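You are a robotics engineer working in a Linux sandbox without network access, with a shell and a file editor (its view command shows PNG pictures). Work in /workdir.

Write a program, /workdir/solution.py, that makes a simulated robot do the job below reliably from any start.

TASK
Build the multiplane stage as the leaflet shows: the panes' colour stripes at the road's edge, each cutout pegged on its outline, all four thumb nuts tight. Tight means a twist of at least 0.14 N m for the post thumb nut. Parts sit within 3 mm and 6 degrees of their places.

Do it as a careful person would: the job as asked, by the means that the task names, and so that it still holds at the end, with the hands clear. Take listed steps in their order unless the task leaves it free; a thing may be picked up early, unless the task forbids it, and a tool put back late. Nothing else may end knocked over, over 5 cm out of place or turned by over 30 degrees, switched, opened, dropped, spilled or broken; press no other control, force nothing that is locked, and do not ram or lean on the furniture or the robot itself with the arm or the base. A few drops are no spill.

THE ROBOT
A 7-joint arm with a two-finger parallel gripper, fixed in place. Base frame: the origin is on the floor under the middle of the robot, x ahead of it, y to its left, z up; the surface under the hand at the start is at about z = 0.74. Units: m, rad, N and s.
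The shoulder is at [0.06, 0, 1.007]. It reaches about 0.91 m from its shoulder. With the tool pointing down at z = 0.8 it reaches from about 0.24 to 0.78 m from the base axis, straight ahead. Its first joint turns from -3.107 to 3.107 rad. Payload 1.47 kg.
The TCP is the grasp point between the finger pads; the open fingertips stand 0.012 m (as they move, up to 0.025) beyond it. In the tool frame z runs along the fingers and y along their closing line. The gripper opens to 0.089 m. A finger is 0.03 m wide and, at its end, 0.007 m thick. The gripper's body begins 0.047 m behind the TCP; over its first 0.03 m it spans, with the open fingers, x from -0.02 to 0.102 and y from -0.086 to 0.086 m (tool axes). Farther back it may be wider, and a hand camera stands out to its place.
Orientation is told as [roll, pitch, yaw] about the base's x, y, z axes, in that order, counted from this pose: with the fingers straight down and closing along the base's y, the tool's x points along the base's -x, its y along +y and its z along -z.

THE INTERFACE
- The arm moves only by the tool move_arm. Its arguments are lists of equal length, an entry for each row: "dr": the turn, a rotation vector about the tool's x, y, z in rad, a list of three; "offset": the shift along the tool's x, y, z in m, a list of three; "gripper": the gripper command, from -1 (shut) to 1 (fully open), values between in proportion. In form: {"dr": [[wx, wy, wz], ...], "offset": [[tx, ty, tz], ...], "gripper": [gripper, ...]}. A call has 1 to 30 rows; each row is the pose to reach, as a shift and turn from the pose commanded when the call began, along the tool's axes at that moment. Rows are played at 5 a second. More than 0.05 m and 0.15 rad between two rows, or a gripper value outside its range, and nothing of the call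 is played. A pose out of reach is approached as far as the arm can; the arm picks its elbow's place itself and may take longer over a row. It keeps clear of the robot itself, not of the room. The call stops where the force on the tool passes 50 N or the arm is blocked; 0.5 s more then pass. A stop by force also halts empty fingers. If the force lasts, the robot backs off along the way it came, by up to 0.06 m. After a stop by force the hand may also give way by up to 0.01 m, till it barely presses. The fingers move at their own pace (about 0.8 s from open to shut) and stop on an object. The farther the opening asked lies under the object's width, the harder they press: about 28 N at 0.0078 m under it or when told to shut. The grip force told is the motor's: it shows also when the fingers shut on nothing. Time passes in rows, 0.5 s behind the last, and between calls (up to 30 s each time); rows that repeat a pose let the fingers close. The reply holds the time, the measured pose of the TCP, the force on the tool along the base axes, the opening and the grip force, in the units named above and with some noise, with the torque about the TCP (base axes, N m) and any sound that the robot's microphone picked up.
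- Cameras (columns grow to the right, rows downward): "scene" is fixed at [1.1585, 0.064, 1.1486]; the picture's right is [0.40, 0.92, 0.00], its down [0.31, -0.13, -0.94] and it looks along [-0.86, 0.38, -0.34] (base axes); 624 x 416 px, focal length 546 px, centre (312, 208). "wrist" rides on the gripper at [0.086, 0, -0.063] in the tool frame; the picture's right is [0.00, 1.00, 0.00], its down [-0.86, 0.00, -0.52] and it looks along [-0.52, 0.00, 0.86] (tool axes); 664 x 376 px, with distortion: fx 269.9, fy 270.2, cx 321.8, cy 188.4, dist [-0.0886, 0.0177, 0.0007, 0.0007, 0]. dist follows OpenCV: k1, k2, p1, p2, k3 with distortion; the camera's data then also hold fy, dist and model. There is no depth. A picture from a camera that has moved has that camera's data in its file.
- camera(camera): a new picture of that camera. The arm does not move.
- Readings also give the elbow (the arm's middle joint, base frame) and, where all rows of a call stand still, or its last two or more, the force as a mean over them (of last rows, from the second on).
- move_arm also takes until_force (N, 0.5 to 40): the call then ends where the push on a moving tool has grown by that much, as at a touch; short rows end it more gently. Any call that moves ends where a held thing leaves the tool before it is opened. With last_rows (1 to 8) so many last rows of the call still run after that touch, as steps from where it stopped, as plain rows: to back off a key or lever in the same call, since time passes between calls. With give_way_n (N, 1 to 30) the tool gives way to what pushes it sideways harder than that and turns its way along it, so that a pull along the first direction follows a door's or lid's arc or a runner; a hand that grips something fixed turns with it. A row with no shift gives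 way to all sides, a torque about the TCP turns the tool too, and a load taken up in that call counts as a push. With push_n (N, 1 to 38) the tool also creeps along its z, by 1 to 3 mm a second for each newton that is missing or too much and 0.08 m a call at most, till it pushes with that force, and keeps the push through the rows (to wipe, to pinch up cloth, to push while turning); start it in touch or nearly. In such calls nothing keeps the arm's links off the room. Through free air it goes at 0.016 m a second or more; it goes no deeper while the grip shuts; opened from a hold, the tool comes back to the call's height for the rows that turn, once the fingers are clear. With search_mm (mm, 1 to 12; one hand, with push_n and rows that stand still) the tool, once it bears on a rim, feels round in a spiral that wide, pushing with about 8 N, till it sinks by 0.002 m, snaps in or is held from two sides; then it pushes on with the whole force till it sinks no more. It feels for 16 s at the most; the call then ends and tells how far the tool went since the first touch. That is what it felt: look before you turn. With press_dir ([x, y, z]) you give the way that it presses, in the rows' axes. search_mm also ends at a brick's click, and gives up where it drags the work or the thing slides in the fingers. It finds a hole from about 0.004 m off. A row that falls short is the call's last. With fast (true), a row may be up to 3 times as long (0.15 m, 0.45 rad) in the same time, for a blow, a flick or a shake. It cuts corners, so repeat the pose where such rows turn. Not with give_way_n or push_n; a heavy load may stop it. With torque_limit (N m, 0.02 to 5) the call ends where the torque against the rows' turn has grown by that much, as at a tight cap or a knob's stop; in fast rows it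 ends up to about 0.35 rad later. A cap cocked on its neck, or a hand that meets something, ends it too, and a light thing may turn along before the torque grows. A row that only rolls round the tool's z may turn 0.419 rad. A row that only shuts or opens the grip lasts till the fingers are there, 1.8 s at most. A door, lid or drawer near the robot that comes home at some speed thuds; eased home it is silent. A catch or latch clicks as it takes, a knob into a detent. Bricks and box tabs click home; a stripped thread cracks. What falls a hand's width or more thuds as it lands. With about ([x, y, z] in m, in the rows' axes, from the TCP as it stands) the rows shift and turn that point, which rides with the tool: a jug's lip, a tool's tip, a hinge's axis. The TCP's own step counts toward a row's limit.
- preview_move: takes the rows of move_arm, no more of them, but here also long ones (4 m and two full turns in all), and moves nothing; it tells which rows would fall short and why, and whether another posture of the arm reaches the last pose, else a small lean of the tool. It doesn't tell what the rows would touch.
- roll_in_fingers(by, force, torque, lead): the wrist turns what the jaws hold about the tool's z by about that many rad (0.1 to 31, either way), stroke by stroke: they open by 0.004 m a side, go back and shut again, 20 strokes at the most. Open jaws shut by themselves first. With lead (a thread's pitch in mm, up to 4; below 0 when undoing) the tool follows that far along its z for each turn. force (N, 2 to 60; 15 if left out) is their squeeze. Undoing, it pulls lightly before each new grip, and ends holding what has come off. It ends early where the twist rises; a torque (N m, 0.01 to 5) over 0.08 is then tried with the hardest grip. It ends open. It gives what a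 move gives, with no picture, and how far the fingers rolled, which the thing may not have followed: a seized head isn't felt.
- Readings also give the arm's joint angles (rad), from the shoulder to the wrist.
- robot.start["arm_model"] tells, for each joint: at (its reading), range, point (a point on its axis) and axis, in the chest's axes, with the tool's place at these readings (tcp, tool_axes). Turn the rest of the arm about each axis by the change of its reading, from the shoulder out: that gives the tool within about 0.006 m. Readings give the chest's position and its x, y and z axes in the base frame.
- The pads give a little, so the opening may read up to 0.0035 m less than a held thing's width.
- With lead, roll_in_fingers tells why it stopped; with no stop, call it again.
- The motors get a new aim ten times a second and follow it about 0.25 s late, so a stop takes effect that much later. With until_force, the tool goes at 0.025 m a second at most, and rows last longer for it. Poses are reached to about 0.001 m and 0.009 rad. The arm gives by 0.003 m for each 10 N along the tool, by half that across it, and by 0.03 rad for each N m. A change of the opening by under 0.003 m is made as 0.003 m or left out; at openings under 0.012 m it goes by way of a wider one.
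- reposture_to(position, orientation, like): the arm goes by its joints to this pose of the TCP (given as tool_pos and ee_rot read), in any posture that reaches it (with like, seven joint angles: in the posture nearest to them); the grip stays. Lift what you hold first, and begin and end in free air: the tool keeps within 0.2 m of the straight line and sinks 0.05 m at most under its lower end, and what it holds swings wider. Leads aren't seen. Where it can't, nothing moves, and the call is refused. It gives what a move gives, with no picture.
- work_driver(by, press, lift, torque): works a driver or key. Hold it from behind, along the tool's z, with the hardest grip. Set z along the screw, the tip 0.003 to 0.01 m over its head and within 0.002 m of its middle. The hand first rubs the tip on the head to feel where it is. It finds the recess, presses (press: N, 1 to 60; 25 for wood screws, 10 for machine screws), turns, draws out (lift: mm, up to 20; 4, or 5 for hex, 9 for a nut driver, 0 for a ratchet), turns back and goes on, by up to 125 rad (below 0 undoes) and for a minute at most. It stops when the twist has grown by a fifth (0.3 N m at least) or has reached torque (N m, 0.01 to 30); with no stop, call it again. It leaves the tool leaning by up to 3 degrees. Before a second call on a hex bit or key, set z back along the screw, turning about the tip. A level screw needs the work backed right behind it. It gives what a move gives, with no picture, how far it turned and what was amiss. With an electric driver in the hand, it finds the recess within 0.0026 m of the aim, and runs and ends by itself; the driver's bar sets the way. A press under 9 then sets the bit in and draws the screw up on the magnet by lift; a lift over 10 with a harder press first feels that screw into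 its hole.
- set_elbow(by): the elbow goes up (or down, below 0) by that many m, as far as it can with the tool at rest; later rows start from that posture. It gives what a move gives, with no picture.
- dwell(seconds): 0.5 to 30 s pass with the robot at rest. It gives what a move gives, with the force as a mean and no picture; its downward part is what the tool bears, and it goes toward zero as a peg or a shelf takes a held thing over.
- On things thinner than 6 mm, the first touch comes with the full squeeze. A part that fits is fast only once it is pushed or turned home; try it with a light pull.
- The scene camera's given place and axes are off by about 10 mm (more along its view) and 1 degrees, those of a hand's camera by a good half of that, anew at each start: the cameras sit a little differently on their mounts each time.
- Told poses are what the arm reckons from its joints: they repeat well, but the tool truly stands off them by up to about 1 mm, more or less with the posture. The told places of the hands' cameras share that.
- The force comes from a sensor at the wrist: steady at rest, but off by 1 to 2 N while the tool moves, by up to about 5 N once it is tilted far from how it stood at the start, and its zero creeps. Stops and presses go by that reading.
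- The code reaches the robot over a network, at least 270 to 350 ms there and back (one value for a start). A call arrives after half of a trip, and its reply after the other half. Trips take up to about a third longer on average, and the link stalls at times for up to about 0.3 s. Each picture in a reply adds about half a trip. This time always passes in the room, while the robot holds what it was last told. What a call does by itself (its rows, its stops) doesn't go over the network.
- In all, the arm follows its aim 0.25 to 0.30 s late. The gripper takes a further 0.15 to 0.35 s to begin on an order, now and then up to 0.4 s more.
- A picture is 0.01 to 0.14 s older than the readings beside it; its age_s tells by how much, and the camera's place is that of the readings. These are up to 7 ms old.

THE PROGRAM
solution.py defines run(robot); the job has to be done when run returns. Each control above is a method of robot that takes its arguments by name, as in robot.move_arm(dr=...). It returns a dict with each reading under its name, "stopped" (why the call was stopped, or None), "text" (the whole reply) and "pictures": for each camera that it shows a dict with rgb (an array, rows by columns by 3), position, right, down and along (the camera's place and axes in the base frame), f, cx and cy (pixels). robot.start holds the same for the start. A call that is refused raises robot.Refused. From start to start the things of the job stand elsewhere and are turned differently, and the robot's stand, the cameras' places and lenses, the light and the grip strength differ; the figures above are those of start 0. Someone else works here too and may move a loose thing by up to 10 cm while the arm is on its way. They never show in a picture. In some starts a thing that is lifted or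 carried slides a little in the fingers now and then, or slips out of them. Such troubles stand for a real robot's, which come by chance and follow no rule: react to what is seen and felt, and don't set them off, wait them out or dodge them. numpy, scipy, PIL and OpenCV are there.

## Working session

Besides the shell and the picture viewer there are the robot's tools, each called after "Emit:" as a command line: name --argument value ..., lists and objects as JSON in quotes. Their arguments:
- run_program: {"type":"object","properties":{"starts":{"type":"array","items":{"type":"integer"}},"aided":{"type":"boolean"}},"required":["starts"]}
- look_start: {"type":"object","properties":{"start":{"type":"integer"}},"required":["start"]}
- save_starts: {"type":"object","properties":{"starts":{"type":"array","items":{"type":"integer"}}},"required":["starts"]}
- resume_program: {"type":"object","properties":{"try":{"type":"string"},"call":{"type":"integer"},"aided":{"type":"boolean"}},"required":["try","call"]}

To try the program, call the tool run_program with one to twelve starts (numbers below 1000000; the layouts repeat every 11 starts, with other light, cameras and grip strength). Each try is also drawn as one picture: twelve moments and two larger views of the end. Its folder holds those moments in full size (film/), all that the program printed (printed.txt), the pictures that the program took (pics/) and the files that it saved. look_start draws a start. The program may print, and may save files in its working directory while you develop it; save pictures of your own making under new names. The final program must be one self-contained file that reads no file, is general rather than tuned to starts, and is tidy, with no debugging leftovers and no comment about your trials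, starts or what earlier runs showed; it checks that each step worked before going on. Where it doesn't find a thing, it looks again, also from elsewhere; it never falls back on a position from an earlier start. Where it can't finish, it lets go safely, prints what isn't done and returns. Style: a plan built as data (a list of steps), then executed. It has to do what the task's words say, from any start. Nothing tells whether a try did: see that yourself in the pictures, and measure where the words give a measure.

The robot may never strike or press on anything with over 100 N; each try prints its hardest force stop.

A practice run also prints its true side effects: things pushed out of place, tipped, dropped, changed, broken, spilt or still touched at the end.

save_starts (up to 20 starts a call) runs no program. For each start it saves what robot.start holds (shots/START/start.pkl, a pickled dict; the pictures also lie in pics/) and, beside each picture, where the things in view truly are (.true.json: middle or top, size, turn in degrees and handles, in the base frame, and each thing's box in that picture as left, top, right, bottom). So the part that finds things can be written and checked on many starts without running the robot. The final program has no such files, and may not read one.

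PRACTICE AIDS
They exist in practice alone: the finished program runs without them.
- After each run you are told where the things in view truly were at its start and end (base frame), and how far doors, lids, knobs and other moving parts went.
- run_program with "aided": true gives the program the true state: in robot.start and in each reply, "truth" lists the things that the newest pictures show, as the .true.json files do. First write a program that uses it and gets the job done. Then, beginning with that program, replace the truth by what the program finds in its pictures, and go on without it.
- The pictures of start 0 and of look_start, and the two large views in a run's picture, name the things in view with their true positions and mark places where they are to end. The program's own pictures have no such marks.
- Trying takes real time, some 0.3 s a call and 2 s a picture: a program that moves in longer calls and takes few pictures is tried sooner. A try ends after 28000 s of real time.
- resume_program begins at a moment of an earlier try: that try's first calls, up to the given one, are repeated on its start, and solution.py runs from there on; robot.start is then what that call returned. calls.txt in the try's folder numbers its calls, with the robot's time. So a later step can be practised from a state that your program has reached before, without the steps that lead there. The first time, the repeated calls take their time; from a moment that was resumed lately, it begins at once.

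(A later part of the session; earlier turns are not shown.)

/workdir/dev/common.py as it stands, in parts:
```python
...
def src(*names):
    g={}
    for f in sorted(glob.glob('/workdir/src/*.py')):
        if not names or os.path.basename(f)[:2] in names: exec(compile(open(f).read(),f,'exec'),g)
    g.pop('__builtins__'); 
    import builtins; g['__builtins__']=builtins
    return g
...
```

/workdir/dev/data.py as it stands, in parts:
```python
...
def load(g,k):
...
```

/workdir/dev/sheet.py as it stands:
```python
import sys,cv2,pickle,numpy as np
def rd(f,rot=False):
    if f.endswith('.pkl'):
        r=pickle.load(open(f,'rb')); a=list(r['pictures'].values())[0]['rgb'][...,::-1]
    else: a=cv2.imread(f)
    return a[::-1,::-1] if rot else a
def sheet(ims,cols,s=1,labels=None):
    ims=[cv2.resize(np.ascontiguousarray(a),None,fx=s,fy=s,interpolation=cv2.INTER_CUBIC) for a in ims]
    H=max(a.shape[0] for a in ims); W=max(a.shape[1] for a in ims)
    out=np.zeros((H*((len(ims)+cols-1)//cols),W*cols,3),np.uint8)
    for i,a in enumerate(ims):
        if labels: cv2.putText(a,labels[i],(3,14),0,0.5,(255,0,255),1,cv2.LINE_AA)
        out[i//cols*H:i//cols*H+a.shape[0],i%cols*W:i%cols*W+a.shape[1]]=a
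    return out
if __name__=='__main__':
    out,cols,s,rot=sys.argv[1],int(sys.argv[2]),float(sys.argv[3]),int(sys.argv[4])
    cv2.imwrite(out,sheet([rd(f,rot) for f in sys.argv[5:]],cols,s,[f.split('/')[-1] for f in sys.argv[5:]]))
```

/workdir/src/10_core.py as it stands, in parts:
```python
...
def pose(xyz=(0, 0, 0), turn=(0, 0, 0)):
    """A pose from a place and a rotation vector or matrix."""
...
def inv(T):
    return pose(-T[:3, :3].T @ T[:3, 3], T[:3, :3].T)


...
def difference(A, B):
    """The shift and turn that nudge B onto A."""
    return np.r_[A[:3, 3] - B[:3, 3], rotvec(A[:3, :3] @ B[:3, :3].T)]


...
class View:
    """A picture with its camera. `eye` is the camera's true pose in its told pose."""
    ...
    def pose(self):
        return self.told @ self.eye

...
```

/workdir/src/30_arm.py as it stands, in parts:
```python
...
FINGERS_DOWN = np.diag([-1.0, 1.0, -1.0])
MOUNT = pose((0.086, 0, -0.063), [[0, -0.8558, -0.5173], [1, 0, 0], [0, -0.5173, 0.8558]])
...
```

```bash
cd /workdir/dev; export OMP_NUM_THREADS=1; cat common.py; cat devlog.py; sed -n 1,140p ../src/10_core.py
```

```text
import sys,pickle,glob,json,os
import numpy as np,cv2
np.set_printoptions(precision=4,suppress=True,linewidth=160)
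def src(*names):
    g={}
    for f in sorted(glob.glob('/workdir/src/*.py')):
        if not names or os.path.basename(f)[:2] in names: exec(compile(open(f).read(),f,'exec'),g)
    g.pop('__builtins__'); 
    import builtins; g['__builtins__']=builtins
    return g
def pic(f):
    if f.endswith('.pkl'):
        r=pickle.load(open(f,'rb')); return r['pictures'].get('wrist') or r['pictures']['scene']
    p=json.load(open(f[:-4]+'.json')); p['rgb']=cv2.imread(f)[...,::-1].copy(); return p
def overlay(view,items,s=2,crop=None):
    im=cv2.resize(np.clip(view.image,0,255).astype(np.uint8)[...,::-1],None,fx=s,fy=s,interpolation=cv2.INTER_CUBIC); allp=[]
    for e,T in items:
        i,p,o=e.seen(T,view); allp.append(p)
        for u,v in (p+0.5)*s-0.5: cv2.circle(im,(int(u*16),int(v*16)),12,(255,0,255),-1,cv2.LINE_AA,4)
    if crop:
        p=np.vstack(allp); c=((p.min(0)+p.max(0))/2*s).astype(int) if len(p) else np.array([332*s,188*s],int)
        w,h=crop; im=cv2.copyMakeBorder(im,h,h,w,w,0); im=im[c[1]+h//2:c[1]+h//2+h,c[0]+w//2:c[0]+w//2+w]
    return im
def rect(view,T,w,h,res):
    u,v=np.meshgrid((np.arange(int(round(w/res)))+.5)*res-w/2,h/2-(np.arange(int(round(h/res)))+.5)*res)
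    P=np.stack([u,v,0*u],-1)*1e-3@T[:3,:3].T+T[:3,3]; uv=view.project(P)
    return view.sample(uv,how=cv2.INTER_CUBIC),view.shows(P,uv)
def ruler(im,w,h,res,step=10,lines=False):
    im=np.ascontiguousarray(np.clip(im,0,255).astype(np.uint8)[...,::-1])
    for k in range(-50,51):
        x=int(round((k*step+w/2)/res-.5)); y=int(round((h/2-k*step)/res-.5))
        if 0<=x<im.shape[1]: cv2.line(im,(x,0),(x,8),(255,0,255),1); cv2.putText(im,str(k*step),(x-8,20),0,0.35,(255,0,255),1)
        if 0<=y<im.shape[0]: cv2.line(im,(0,y),(8,y),(255,0,255),1); cv2.putText(im,str(k*step),(10,y+4),0,0.35,(255,0,255),1)
    return im
from sheet import sheet


import pickle, time as _time
_B = {}
def _fmt(x):
    if isinstance(x, np.ndarray) and x.shape == (4, 4):
        return "<%.1f %.1f %.1f y%.1f t%.1f>" % (*(x[:3, 3] * 1000), yaw_of(x) / DEG, tilt_of(x) / DEG)
    if isinstance(x, np.ndarray):
        return "[" + " ".join("%.1f" % v for v in x) + "]"
    if isinstance(x, Grip):
        w = x.way
        return 'g%d,%d/%d f%d l%d d%.0f' % (w[0].point[0] * 1000, w[0].point[1] * 1000, w[0].angle / DEG if hasattr(w[0], 'angle') else 999 if w[0].axis[2] else np.arctan2(w[0].axis[1], w[0].axis[0]) / DEG + 1000, w.flip, round(w[2] / DEG), w[3] * 1000) + (' gap7' if w.gap < .01 else '') + ''.join(
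            ' %s%d' % (n, round(v)) for n, v in (('sh', w.shift * 1000), ('sk', w.skew / DEG), ('ro', w.roll / DEG), ('lev', w.level)) if v) + ('' if x.lift is UP else ' axial') + (' vin' if x.way_in @ x.tool[:3, 2] > -0.999 else '')
    if isinstance(x, (float, np.floating)):
        return "%.3g" % x
    if isinstance(x, Step):
        return "%s(%d,%d)" % x[:3]
    return str(x).replace("\n", " | ")
def log(*a):
    b = _B.get("b")
    with open("log.txt", "a") as f:
        print("%4d p%d" % (b.arm.reading["clock"] if b else 0, _B.get("n", 0)), *map(_fmt, a), file=f)
    if a[0] == "TROUBLE":
        _B.setdefault("t", []).append(str(a[1])[:60])
def dev_start(b):
    _B.update(b=b, n=1, meta=[])
    look, robot = b.arm.look, b.arm.robot
    class R:
        def __getattr__(s, k): return getattr(robot, k)
        def camera(s, **k):
            r = robot.camera(**k); _B.setdefault("truth", []).append(r.get("truth")); pickle.dump(_B["truth"], open("truth.pkl", "wb")); return r
    b.arm.robot = R()
    def counted():
        v = look(); _B["n"] += 1; w = b.world
        _B["meta"].append(dict(n=_B["n"], clock=b.arm.reading["clock"], eye=b.arm.eye.copy(), gain=b.arm.gain, opening=b.arm.opening, stage=w.stage, held=b.held and b.held.shape.name, hold=b.hold,
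                               parts=[(p.shape.name, p.T, p.seat) for p in w.parts]))
        pickle.dump(_B["meta"], open("meta.pkl", "wb"))
        return v
    b.arm.look = counted
def dev_end(b):
    print("t", round(b.arm.reading["clock"]), "cpu", round(_time.process_time()), "troubles", _B.get("t"))
import copy
import itertools
import re
from collections import Counter, namedtuple
from contextlib import suppress
from functools import cache, cached_property

import cv2
import numpy as np
from scipy import ndimage
from scipy.spatial import ConvexHull, cKDTree
from scipy.spatial.transform import Rotation

MM = 0.001
DEG = np.pi / 180
UP = np.array([0.0, 0.0, 1.0])


# ---------------------------------------------------------------- poses (4 x 4)

def pose(xyz=(0, 0, 0), turn=(0, 0, 0)):
    """A pose from a place and a rotation vector or matrix."""
    T = np.eye(4)
    turn = np.asarray(turn, float)
    T[:3, :3] = turn if turn.ndim == 2 else cv2.Rodrigues(turn)[0]
    T[:3, 3] = xyz
    return T


def flat(x, y, z, yaw=0.0):
    return pose((x, y, z), (0, 0, yaw))


def inv(T):
    return pose(-T[:3, :3].T @ T[:3, 3], T[:3, :3].T)


def apply(T, points):
    return np.asarray(points) @ T[:3, :3].T + T[:3, 3]


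def rotvec(R):
    return Rotation.from_matrix(R[:3, :3]).as_rotvec()


def nudged(T, shift=(0, 0, 0), turn=(0, 0, 0)):
    """T shifted, and turned about its own origin, along the outer axes."""
    return pose(T[:3, 3] + shift, pose(turn=turn)[:3, :3] @ T[:3, :3])


def raised(T, by):
    return nudged(T, (0, 0, by))


def difference(A, B):
    """The shift and turn that nudge B onto A."""
    return np.r_[A[:3, 3] - B[:3, 3], rotvec(A[:3, :3] @ B[:3, :3].T)]


def wrap(angle):
    return (angle + np.pi) % (2 * np.pi) - np.pi


def yaw_of(T):
    return np.arctan2(T[1, 0] - T[0, 1], T[0, 0] + T[1, 1])


def tilt_of(T):
    return np.arccos(np.clip(T[2, 2], -1, 1))


def unit(v):
    v = np.asarray(v, float)
    return v / np.maximum(np.linalg.norm(v, axis=-1, keepdims=True), 1e-12)


# ---------------------------------------------------------------- pictures

class View:
    """A picture with its camera. `eye` is the camera's true pose in its told pose."""

    def __init__(self, picture, eye=None):
        self.image = np.asarray(picture["rgb"], np.float32)
        axes = np.array([picture["right"], picture["down"], picture["along"]], float).T
        self.told = pose(picture["position"], Rotation.from_matrix(axes).as_matrix())
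        self.eye = np.eye(4) if eye is None else eye
        self.focal = np.array([picture["f"], picture.get("fy", picture["f"])], float)
        self.centre = np.array([picture["cx"], picture["cy"]], float) - 0.5
        self.lens = np.array(picture.get("dist", np.zeros(5)), float)
        self.clear_to = np.full(self.image.shape[:2], np.inf, np.float32)

    @property
    def pose(self):
        return self.told @ self.eye

    @property
    def place(self):
        return self.pose[:3, 3]

    def project(self, points):
        """Pixels of points in the base frame; far off the picture for those behind it."""
        q = apply(inv(self.pose), points)
        depth = np.maximum(q[..., 2], 1e-4)
        x, y = np.clip(q[..., 0] / depth, -3, 3), np.clip(q[..., 1] / depth, -3, 3)
        k1, k2, p1, p2, k3 = self.lens
        r2 = x * x + y * y
        scale = 1 + r2 * (k1 + r2 * (k2 + r2 * k3))
        bent = np.stack([x * scale + 2 * p1 * x * y + p2 * (r2 + 2 * x * x),
                         y * scale + p1 * (r2 + 2 * y * y) + 2 * p2 * x * y], -1)
        return np.where((r2 < 4)[..., None], bent * self.focal + self.centre, -999.0)

    def rays(self, pixels):
        pixels = np.asarray(pixels, float)
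        K = np.array([[self.focal[0], 0, self.centre[0]], [0, self.focal[1], self.centre[1]], [0, 0, 1]])
        xy = cv2.undistortPointsIter(pixels.reshape(-1, 1, 2), K, self.lens, None, None, (3, 20, 1e-6))
        rays = np.c_[xy.reshape(-1, 2), np.ones(len(xy))] @ self.pose[:3, :3].T
        return unit(rays).reshape(pixels.shape[:-1] + (3,))

    def on_level(self, pixels, z):
        rays = self.rays(pixels)
        return self.place + rays * ((z - self.place[2]) / np.minimum(rays[..., 2], -1e-3))[..., None]

    @cached_property
    def ray_grid(self):
        rows, columns = self.clear_to.shape
        return self.rays(np.stack(np.meshgrid(np.arange(0.5, columns, 2), np.arange(0.5, rows, 2)), -1))

    def hidden_by(self, T, boxes):
        """A copy that doesn't see behind the boxes, which are given by their low and high corners in T."""
        inverse = 1 / (self.ray_grid @ T[:3, :3] + 1e-9).astype(np.float32).transpose(2, 0, 1)
        nearest = np.full(inverse.shape[1:], np.inf, np.float32)
        for corners in (boxes - apply(inv(T), self.place)).astype(np.float32):
            a, b = corners[:, :, None, None] * inverse
            enter, leave = np.minimum(a, b).max(0), np.maximum(a, b).min(0)
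            nearest = np.where((enter < leave) & (enter > 0), np.minimum(nearest, enter), nearest)
        view = copy.copy(self)
        view.clear_to = np.minimum(self.clear_to, cv2.resize(nearest, self.clear_to.shape[::-1], interpolation=cv2.INTER_NEAREST))
        return view

    def shows(self, points, pixels=None, margin=3):
```

```bash
cd /workdir/dev; export OMP_NUM_THREADS=1; cat > t_mount.py <<'E'
from common import *
g=src(); globals().update({k:v for k,v in g.items() if k[0]!='_'})
for s in list(range(0,11))+list(range(66,89)):
    r=pickle.load(open(f'../shots/{s}/start.pkl','rb'))
    T=pose(r['tool_pos'],Rotation.from_euler('xyz',r['ee_rot']).as_matrix()@FINGERS_DOWN)
    p=r['pictures']['wrist']; v=View(p)
    print(s,difference(inv(T)@v.told,MOUNT)*1000, p['rgb'].shape, round(p['f'],1), r['tool_pos'], r['arm_model']['tcp'] if 0 else '')
print(r.keys()); print(r['text'] if 'text' in r else '')
E
python t_mount.py
```

```text
0 [ 1.1    -0.4     0.3    -1.3856  0.3344 -0.2223] (376, 664, 3) 269.9 [0.0325, 0.4981, 1.0158] 
1 [ 1.      0.3     0.2    -0.0858  0.8577  0.8957] (376, 664, 3) 269.9 [0.4803, 0.0149, 1.059] 
2 [-0.2746  0.4     0.3713  0.8045 -1.194  -0.5309] (376, 664, 3) 269.9 [0.4008, 0.3527, 1.0418] 
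3 [-0.3     0.      0.      1.2509  0.8576 -0.3709] (376, 664, 3) 269.9 [-0.0135, 0.3566, 1.0437] 
4 [ 0.9751 -0.2258  0.1259  0.0711  1.8289 -0.789 ] (376, 664, 3) 269.9 [0.416, 0.2034, 1.0304] 
5 [-0.0984  0.7282  0.4     0.0739 -0.0856 -0.9097] (376, 664, 3) 269.9 [0.2429, 0.3345, 1.0894] 
6 [-0.5    -0.1     0.      2.459  -1.9721  0.0796] (376, 664, 3) 269.9 [0.4478, 0.1176, 1.0284] 
7 [-0.2     0.8    -0.1    -0.0188  0.3602  1.0644] (376, 664, 3) 269.9 [0.2094, 0.3832, 1.017] 
8 [-0.4265 -0.0449 -0.2715  1.211   0.6998 -2.5313] (376, 664, 3) 269.9 [0.4568, -0.0748, 1.0838] 
9 [ 0.8    -0.6    -0.1     1.0715  0.2229  0.9905] (376, 664, 3) 269.9 [0.2894, 0.2208, 0.9951] 
10 [-0.4757 -0.5669  0.3719 -1.0209 -1.7777  1.3383] (376, 664, 3) 269.9 [0.2485, 0.458, 1.0055] 
66 [0.6    1.     0.2    0.6904 0.8916 1.6401] (376, 664, 3) 269.9 [0.1551, 0.4423, 1.0819] 
67 [-3.599   0.4352  4.9     0.506   1.1657 -0.5617] (376, 664, 3) 269.9 [0.4607, 0.0399, 1.0009] 
68 [-0.4753 -0.7708  0.0709  0.9422  0.1086  0.9445] (376, 664, 3) 269.9 [0.0365, 0.5099, 1.0948] 
69 [0.7737 0.5995 0.1274 0.592  0.8311 1.2812] (376, 664, 3) 269.9 [0.0568, 0.4794, 1.0784] 
70 [ 0.     -1.      0.1    -0.6993  0.1373 -1.3285] (376, 664, 3) 269.9 [0.4113, -0.2123, 1.0446] 
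71 [-1.0994  0.2302 -0.     -0.0382  0.4459  0.6205] (376, 664, 3) 269.9 [0.418, 0.288, 1.0954] 
72 [-0.8     0.     -0.1    -1.0234 -0.1373  0.2426] (376, 664, 3) 269.9 [0.037, 0.3715, 1.0879] 
73 [ 0.9004  0.1262 -0.1    -0.1182  0.4976 -1.9331] (376, 664, 3) 269.9 [0.4711, 0.224, 0.9946] 
74 [-0.2     0.6     0.      0.5727  0.806   1.0654] (376, 664, 3) 269.9 [0.446, -0.2142, 1.0092] 
75 [ 1.0012  0.526   0.1    -0.6617 -1.3029 -0.9865] (376, 664, 3) 269.9 [0.3642, 0.144, 1.0919] 
76 [-0.5729  0.5553  0.0717 -0.1465 -0.4711 -0.5344] (376, 664, 3) 269.9 [0.3822, 0.1564, 1.0377] 
77 [ 0.7     0.6     0.2     0.5318  0.5831 -0.1935] (376, 664, 3) 269.9 [0.4366, 0.3072, 1.0572] 
78 [ 1.     -0.5738 -0.1013  0.8319 -0.0013  1.2998] (376, 664, 3) 269.9 [0.4567, -0.0756, 0.9961] 
79 [0.9    0.426  0.0007 0.1217 1.1648 1.317 ] (376, 664, 3) 269.9 [0.0641, 0.4558, 1.0553] 
80 [ 0.5986 -0.8986  0.3017 -2.3473  0.9172 -0.5225] (376, 664, 3) 269.9 [0.2896, 0.3374, 1.0311] 
81 [ 0.8275  0.5266 -0.0265 -0.505   1.9964 -0.5811] (376, 664, 3) 269.9 [0.4546, 0.0861, 0.9957] 
82 [0.7    0.8742 0.0981 0.6115 0.8063 0.2993] (376, 664, 3) 269.9 [0.3473, 0.3201, 1.029] 
83 [ 0.7992 -0.4736  0.2    -0.6784  0.8066  0.0279] (376, 664, 3) 269.9 [0.0927, 0.3585, 1.0821] 
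84 [ 1.0008  0.326  -0.1     1.8991  0.6668  0.0907] (376, 664, 3) 269.9 [0.1634, 0.3563, 1.0155] 
85 [-0.2    -0.9     0.1    -1.0983  1.4407 -0.3061] (376, 664, 3) 269.9 [0.2899, -0.3811, 1.0456] 
86 [-0.572   0.1735  0.0707  2.3207 -1.56   -1.1644] (376, 664, 3) 269.9 [0.3725, 0.2745, 1.0766] 
87 [ 0.8005  0.4132  0.1    -0.7051 -0.1111  1.1708] (376, 664, 3) 269.9 [0.384, 0.3713, 1.0719] 
88 [-0.9262 -0.1297  0.0293  0.8606  1.2809  0.4998] (376, 664, 3) 269.9 [0.1863, 0.3116, 1.0911] 
dict_keys(['stopped', 'text', 'clock', 'tool_pos', 'ee_rot', 'ft_force', 'ft_torque', 'opening', 'grasp_force', 'joint angles', 'elbow', 'chest position', 'chest axes', 'pictures', 'arm_model'])
clock: 0.0
tool_pos: [0.1863, 0.3116, 1.0911]
ee_rot: [0.002, -0.002, -0.003]
ft_force: [0.0, 0.0, 0.0]
ft_torque: [0.0, 0.0, 0.0]
opening: 0.0888
grasp_force: 0.1
joint angles: [1.143, -0.478, 0.033, 2.14, 0.016, 1.478, -1.969]
elbow: [0.0219, -0.0798, 1.291]
chest position: [0.0, -0.0001, 1.007]
chest axes: [[1.0, -0.0004, 0.0], [0.0004, 1.0, 0.0], [0.0, 0.0, 1.0]]
```

```bash
cd /workdir/runs; ls 016_start67 | head -20; head -c 1500 016_start67/calls.txt; ls 016_start67/pics | head; cat 016_start67/pics/000_wrist.json; grep -n "off aim" 016_start67/log.txt | head -8 | cut -c1-200; grep -c "off aim" 016_start*/log.txt
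```

```text
calls.txt
film
film.png
log.txt
meta.pkl
pics
printed.txt
solution.py
truth.pkl
1 0.3 s camera
2 3.3 s move_arm
3 7.1 s move_arm
4 8.2 s move_arm
5 10.2 s reposture_to
6 11.5 s move_arm
7 11.8 s camera
8 15.7 s move_arm
9 16.0 s camera
10 18.9 s move_arm
11 20.0 s move_arm
12 20.3 s camera
13 24.1 s move_arm
14 25.4 s move_arm
15 25.7 s camera
16 28.5 s move_arm
17 29.6 s move_arm
18 29.9 s camera
19 33.9 s move_arm
20 34.3 s camera
21 36.9 s move_arm
22 37.2 s camera
23 40.0 s move_arm
24 40.4 s camera
25 42.8 s move_arm
26 43.1 s camera
27 45.5 s move_arm
28 45.8 s camera
29 48.4 s move_arm
30 48.9 s camera
31 51.9 s move_arm
32 52.3 s camera
33 72.8 s move_arm
34 74.1 s move_arm
35 74.4 s camera
36 76.0 s move_arm
37 80.5 s move_arm
38 81.8 s move_arm
39 82.1 s camera
40 83.8 s move_arm
41 88.2 s move_arm
42 89.3 s move_arm
43 89.7 s camera
44 120.5 s move_arm
45 126.2 s move_arm
46 128.3 s move_arm
47 128.7 s camera
48 130.8 s move_arm
49 131.2 s camera
50 132.8 s move_arm
51 135.2 s move_arm
52 137.3 s move_arm
53 139.2 s move_arm
54 140.7 s move_arm
55 142.6 s move_arm
56 145.1 s move_arm
57 145.4 s camera
58 148.9 s move_arm
59 149.2 s camera
60 152.1 s move_arm
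61 152.4 s camera
62 154.8 s move_arm
63 155.2 s camera
64 157.6 s move_arm
65 158.6 s move_arm
66 161.1 s reposture_to
67 162.4 s move_arm
68 162.8 s camera
69 165.2 s move_arm
70 166.3 s move_arm
71 166.7 s camera
72 169.7 s move_arm
73 170.1 s camera
74 187.2 s move_arm
75 188.8 s move_arm
76 189.2 s camera
77 192.0 s move_arm
78 196.3 s move_arm
79 197.4 s move_arm
80 197.8 s camera
81000_scene.json
000_scene.png
000_wrist.json
000_wrist.png
001_wrist.json
001_wrist.png
008_wrist.json
008_wrist.png
011_wrist.json
011_wrist.png
{"position": [0.3783, 0.0405, 1.059], "right": [0.0014, 1.0, -0.0005], "down": [0.8564, -0.001, 0.5163], "along": [0.5163, -0.0012, -0.8564], "f": 269.9, "cx": 321.8, "cy": 188.4, "fy": 270.2, "dist": [-0.0886, 0.0177, 0.0007, 0.0007, 0], "model": "radial", "age_s": 0.03}3:  24 p4 off aim [-5.2 1.8 0.8 1.4 2.5 4.5] k: 24.1 | tool_pos: [0.6245, 0.3513, 0.9128] | ee_rot: [-0.002, -0.173, -1.824] | ft_force: [0.1, -0.2, 0.0] | ft_torque: [0.02, 0.01, 0.0] | opening: 0.08
4:  28 p5 off aim [1.4 -4.3 0.8 1.0 -3.4 -2.9] : 28.5 | tool_pos: [0.6496, 0.2793, 0.9057] | ee_rot: [0.006, 0.349, -1.044] | ft_force: [0.1, 0.6, 0.5] | ft_torque: [-0.1, -0.03, 0.02] | opening: 0.08
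12:  76 p14 off aim [1.7 -3.1 1.9 0.7 3.6 0.1] ck: 76.0 | tool_pos: [0.7735, -0.0927, 0.8975] | ee_rot: [-0.002, -0.26, -1.199] | ft_force: [-0.1, -0.1, 0.0] | ft_torque: [0.01, 0.0, 0.01] | opening: 
13:  83 p15 off aim [-2.3 3.3 -2.4 -4.9 -0.9 -1.2] 3.8 | tool_pos: [0.7253, -0.0997, 0.8964] | ee_rot: [0.003, 0.356, 2.988] | ft_force: [-0.4, 0.4, 0.1] | ft_torque: [-0.08, -0.01, -0.02] | opening: 
31: 120 p16 off aim [3.4 2.5 1.3 0.7 0.3 -0.2] : 120.5 | tool_pos: [0.7692, -0.1266, 0.9101] | ee_rot: [0.0, -0.265, 0.895] | ft_force: [-0.2, 0.4, 0.2] | ft_torque: [-0.07, -0.02, -0.01] | opening: 0
39: 192 p26 off aim [4.2 -0.8 0.3 1.4 2.0 -1.5] k: 192.0 | tool_pos: [0.7406, 0.2871, 0.8967] | ee_rot: [0.001, -0.26, -0.639] | ft_force: [-0.3, 0.4, 0.1] | ft_torque: [-0.07, -0.01, 0.0] | opening: 
40: 199 p27 off aim [-4.8 1.9 -2.0 -2.8 1.5 3.7] 199.6 | tool_pos: [0.6884, 0.2782, 0.8974] | ee_rot: [0.002, 0.351, -2.727] | ft_force: [-0.3, 0.3, 0.3] | ft_torque: [-0.07, -0.01, -0.03] | opening: 
44: 216 p28 off aim [2.0 3.9 2.9 3.4 -5.1 2.2] 216.9 | tool_pos: [0.7401, 0.2721, 0.9107] | ee_rot: [-0.005, -0.267, 1.461] | ft_force: [-0.1, 0.5, 0.1] | ft_torque: [-0.08, -0.03, 0.0] | opening: 0.0
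016_start66/log.txt:1
016_start67/log.txt:50
016_start68/log.txt:7
016_start69/log.txt:3
016_start70/log.txt:0
016_start71/log.txt:45
016_start72/log.txt:1
016_start73/log.txt:3
016_start74/log.txt:4
016_start75/log.txt:0
016_start76/log.txt:0
```

```bash
cd /workdir/dev; cat > /tmp/s.py <<'E'
from common import *
ims=[]
for s in (66,67,68,0):
    r=pickle.load(open(f'../shots/{s}/start.pkl','rb'))
    ims.append(r['pictures']['wrist']['rgb'][...,::-1])
    print(s,{k:v for k,v in r['pictures']['wrist'].items() if k!='rgb'})
    print(s,{k:v for k,v in r['pictures']['scene'].items() if k!='rgb'})
cv2.imwrite('../tmp/a.png',np.vstack([np.hstack(ims[:2]),np.hstack(ims[2:])]))
E
PYTHONPATH=. python /tmp/s.py
```

```text
Traceback (most recent call last):
  File "/tmp/s.py", line 1, in <module>
    from common import *
  File "/workdir/dev/common.py", line 2, in <module>
    import numpy as np,cv2
ModuleNotFoundError: No module named 'cv2'
```

View /workdir/tmp/a.png

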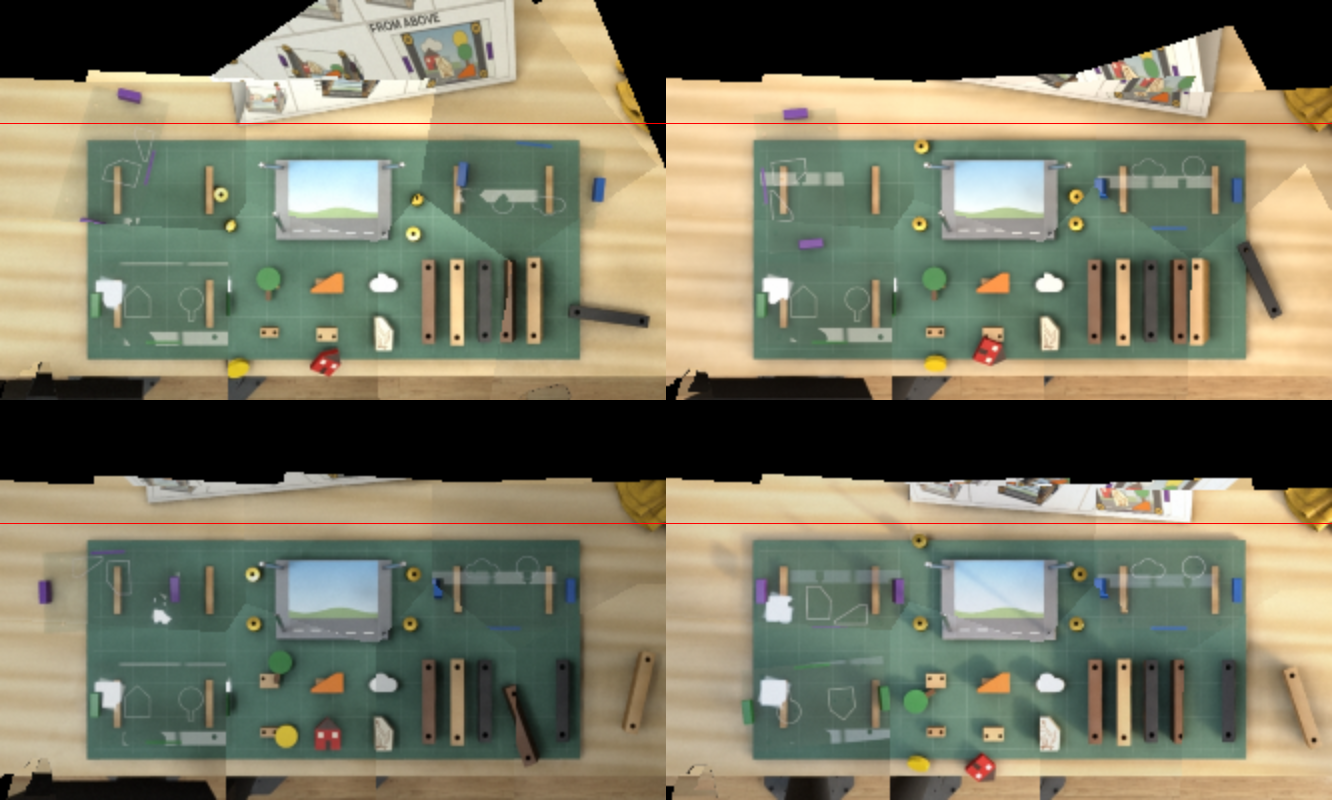

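```bash
cd /workdir/dev; cp /tmp/s.py s_.py; python s_.py | cut -c1-330; grep -h calibrate ../runs/016_start*/log.txt | cut -c1-160
```

```text
66 {'position': array([0.0685, 0.4433, 1.1447]), 'right': array([ 0.0017,  1.    , -0.0007]), 'down': array([ 0.8562, -0.001 ,  0.5165]), 'along': array([ 0.5165, -0.0014, -0.8562]), 'f': 269.9, 'cx': 321.8, 'cy': 188.4, 'fy': 270.2, 'dist': array([-0.0886,  0.0177,  0.0007,  0.0007,  0.    ]), 'model': 'radial', 'age_s': 0.039}
66 {'position': array([1.218 , 0.2877, 1.1412]), 'right': array([0.1527, 0.9883, 0.    ]), 'down': array([ 0.3379, -0.0522, -0.9397]), 'along': array([-0.9287,  0.1435, -0.3419]), 'f': 520.4, 'cx': 312.0, 'cy': 208.0, 'age_s': 0.1}
67 {'position': array([0.3783, 0.0405, 1.059 ]), 'right': array([ 0.0014,  1.    , -0.0005]), 'down': array([ 0.8564, -0.001 ,  0.5163]), 'along': array([ 0.5163, -0.0012, -0.8564]), 'f': 269.9, 'cx': 321.8, 'cy': 188.4, 'fy': 270.2, 'dist': array([-0.0886,  0.0177,  0.0007,  0.0007,  0.    ]), 'model': 'radial', 'age_s': 0.03}
67 {'position': array([ 0.8518, -0.6336,  1.143 ]), 'right': array([0.9492, 0.3147, 0.    ]), 'down': array([ 0.1086, -0.3275, -0.9386]), 'along': array([-0.2954,  0.8909, -0.345 ]), 'f': 514.4, 'cx': 312.0, 'cy': 208.0, 'age_s': 0.039}
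68 {'position': array([-0.0489,  0.5093,  1.1579]), 'right': array([ 0.0029,  1.    , -0.001 ]), 'down': array([ 0.8569, -0.0021,  0.5155]), 'along': array([ 0.5155, -0.0023, -0.8569]), 'f': 269.9, 'cx': 321.8, 'cy': 188.4, 'fy': 270.2, 'dist': array([-0.0886,  0.0177,  0.0007,  0.0007,  0.    ]), 'model': 'radial', 'age_s': 0.1
68 {'position': array([1.3282, 0.2309, 1.2866]), 'right': array([0.1822, 0.9833, 0.    ]), 'down': array([ 0.4829, -0.0895, -0.8711]), 'along': array([-0.8565,  0.1587, -0.4911]), 'f': 435.0, 'cx': 312.0, 'cy': 208.0, 'age_s': 0.109}
0 {'position': array([-0.0546,  0.4977,  1.0785]), 'right': array([-0.0002,  1.    ,  0.0014]), 'down': array([ 0.8559, -0.0005,  0.517 ]), 'along': array([ 0.517 ,  0.0013, -0.856 ]), 'f': 269.9, 'cx': 321.8, 'cy': 188.4, 'fy': 270.2, 'dist': array([-0.0886,  0.0177,  0.0007,  0.0007,  0.    ]), 'model': 'radial', 'age_s': 0.12
0 {'position': array([1.1585, 0.064 , 1.1486]), 'right': array([0.401 , 0.9161, 0.    ]), 'down': array([ 0.3071, -0.1345, -0.9421]), 'along': array([-0.863 ,  0.3778, -0.3353]), 'f': 545.6, 'cx': 312.0, 'cy': 208.0, 'age_s': 0.111}
  22 p6 calibrate 0.834 <299.5 520.9 759.2 y-0.3 t0.0> [4.9 -4.8 18.4 13.3 -2.4 1.9]
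  54 p13 calibrate 0.839 <299.5 520.9 759.1 y-0.0 t0.0> [4.8 -4.4 18.7 15.5 -1.4 -2.9]
  29 p6 calibrate 0.803 <615.6 332.6 758.6 y-45.1 t0.0> [-4.4 3.8 -18.7 -8.6 -7.2 -2.4]
  51 p13 calibrate 0.827 <615.6 332.5 758.6 y-45.0 t0.0> [-4.4 4.5 -18.6 -6.1 -7.3 -3.3]
  22 p6 calibrate 0.756 <451.0 518.5 758.7 y-0.4 t0.0> [-1.7 5.1 0.3 -3.9 -8.1 -2.5]
  44 p13 calibrate 0.739 <451.1 518.5 758.8 y-0.1 t0.0> [-2.3 5.5 0.2 -2.7 -4.3 -8.1]
  20 p6 calibrate 0.814 <350.3 570.8 759.0 y0.2 t0.0> [3.0 0.1 1.4 15.4 2.9 1.0]
  41 p13 calibrate 0.83 <350.3 570.8 759.6 y-0.1 t0.0> [3.9 1.0 1.1 18.3 -1.3 5.4]
  27 p6 calibrate 0.836 <670.1 -0.4 759.4 y-90.0 t0.0> [-2.5 1.0 5.0 3.1 7.7 0.5]
  55 p13 calibrate 0.827 <670.1 -0.5 759.4 y-90.0 t0.0> [-2.7 1.1 5.1 3.7 8.6 -0.2]
  26 p6 calibrate 0.835 <350.9 520.0 759.3 y-0.2 t0.0> [3.5 -3.4 10.4 4.7 0.8 1.3]
  48 p13 calibrate 0.833 <351.0 520.0 759.3 y-0.0 t0.0> [3.3 -3.1 10.5 6.2 2.5 -2.6]
  24 p6 calibrate 0.805 <351.5 519.6 758.8 y-0.3 t0.0> [6.4 -3.1 -8.1 4.6 -4.5 -2.7]
  56 p13 calibrate 0.83 <351.5 519.7 759.0 y-0.1 t0.0> [6.5 -2.6 -8.2 6.3 -4.2 -6.9]
  28 p6 calibrate 0.752 <299.5 570.3 759.0 y-0.2 t0.0> [0.4 1.1 2.0 -1.3 6.7 1.7]
  50 p13 calibrate 0.776 <299.6 570.3 759.0 y-0.1 t0.0> [0.4 1.4 2.1 -0.1 6.9 0.1]
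  25 p6 calibrate 0.785 <470.4 -299.5 759.0 y-90.5 t0.0> [-2.0 6.7 7.1 -7.5 10.7 3.6]
  54 p13 calibrate 0.804 <470.3 -299.6 758.9 y-90.0 t0.0> [-2.8 6.9 7.3 -6.4 15.8 -3.9]
  23 p6 calibrate 0.84 <350.0 570.2 758.8 y-0.0 t0.0> [2.1 -3.1 -3.6 -3.6 -0.3 -2.5]
  50 p13 calibrate 0.843 <350.1 570.3 759.1 y-0.0 t0.0> [2.8 -2.7 -3.7 -2.3 -3.1 -3.5]
  28 p6 calibrate 0.754 <352.3 519.9 758.5 y-0.2 t0.0> [1.1 -0.9 -1.2 2.3 0.3 2.1]
  52 p13 calibrate 0.741 <352.3 520.1 758.8 y-0.2 t0.0> [0.8 0.6 -1.6 7.3 1.5 2.0]
```

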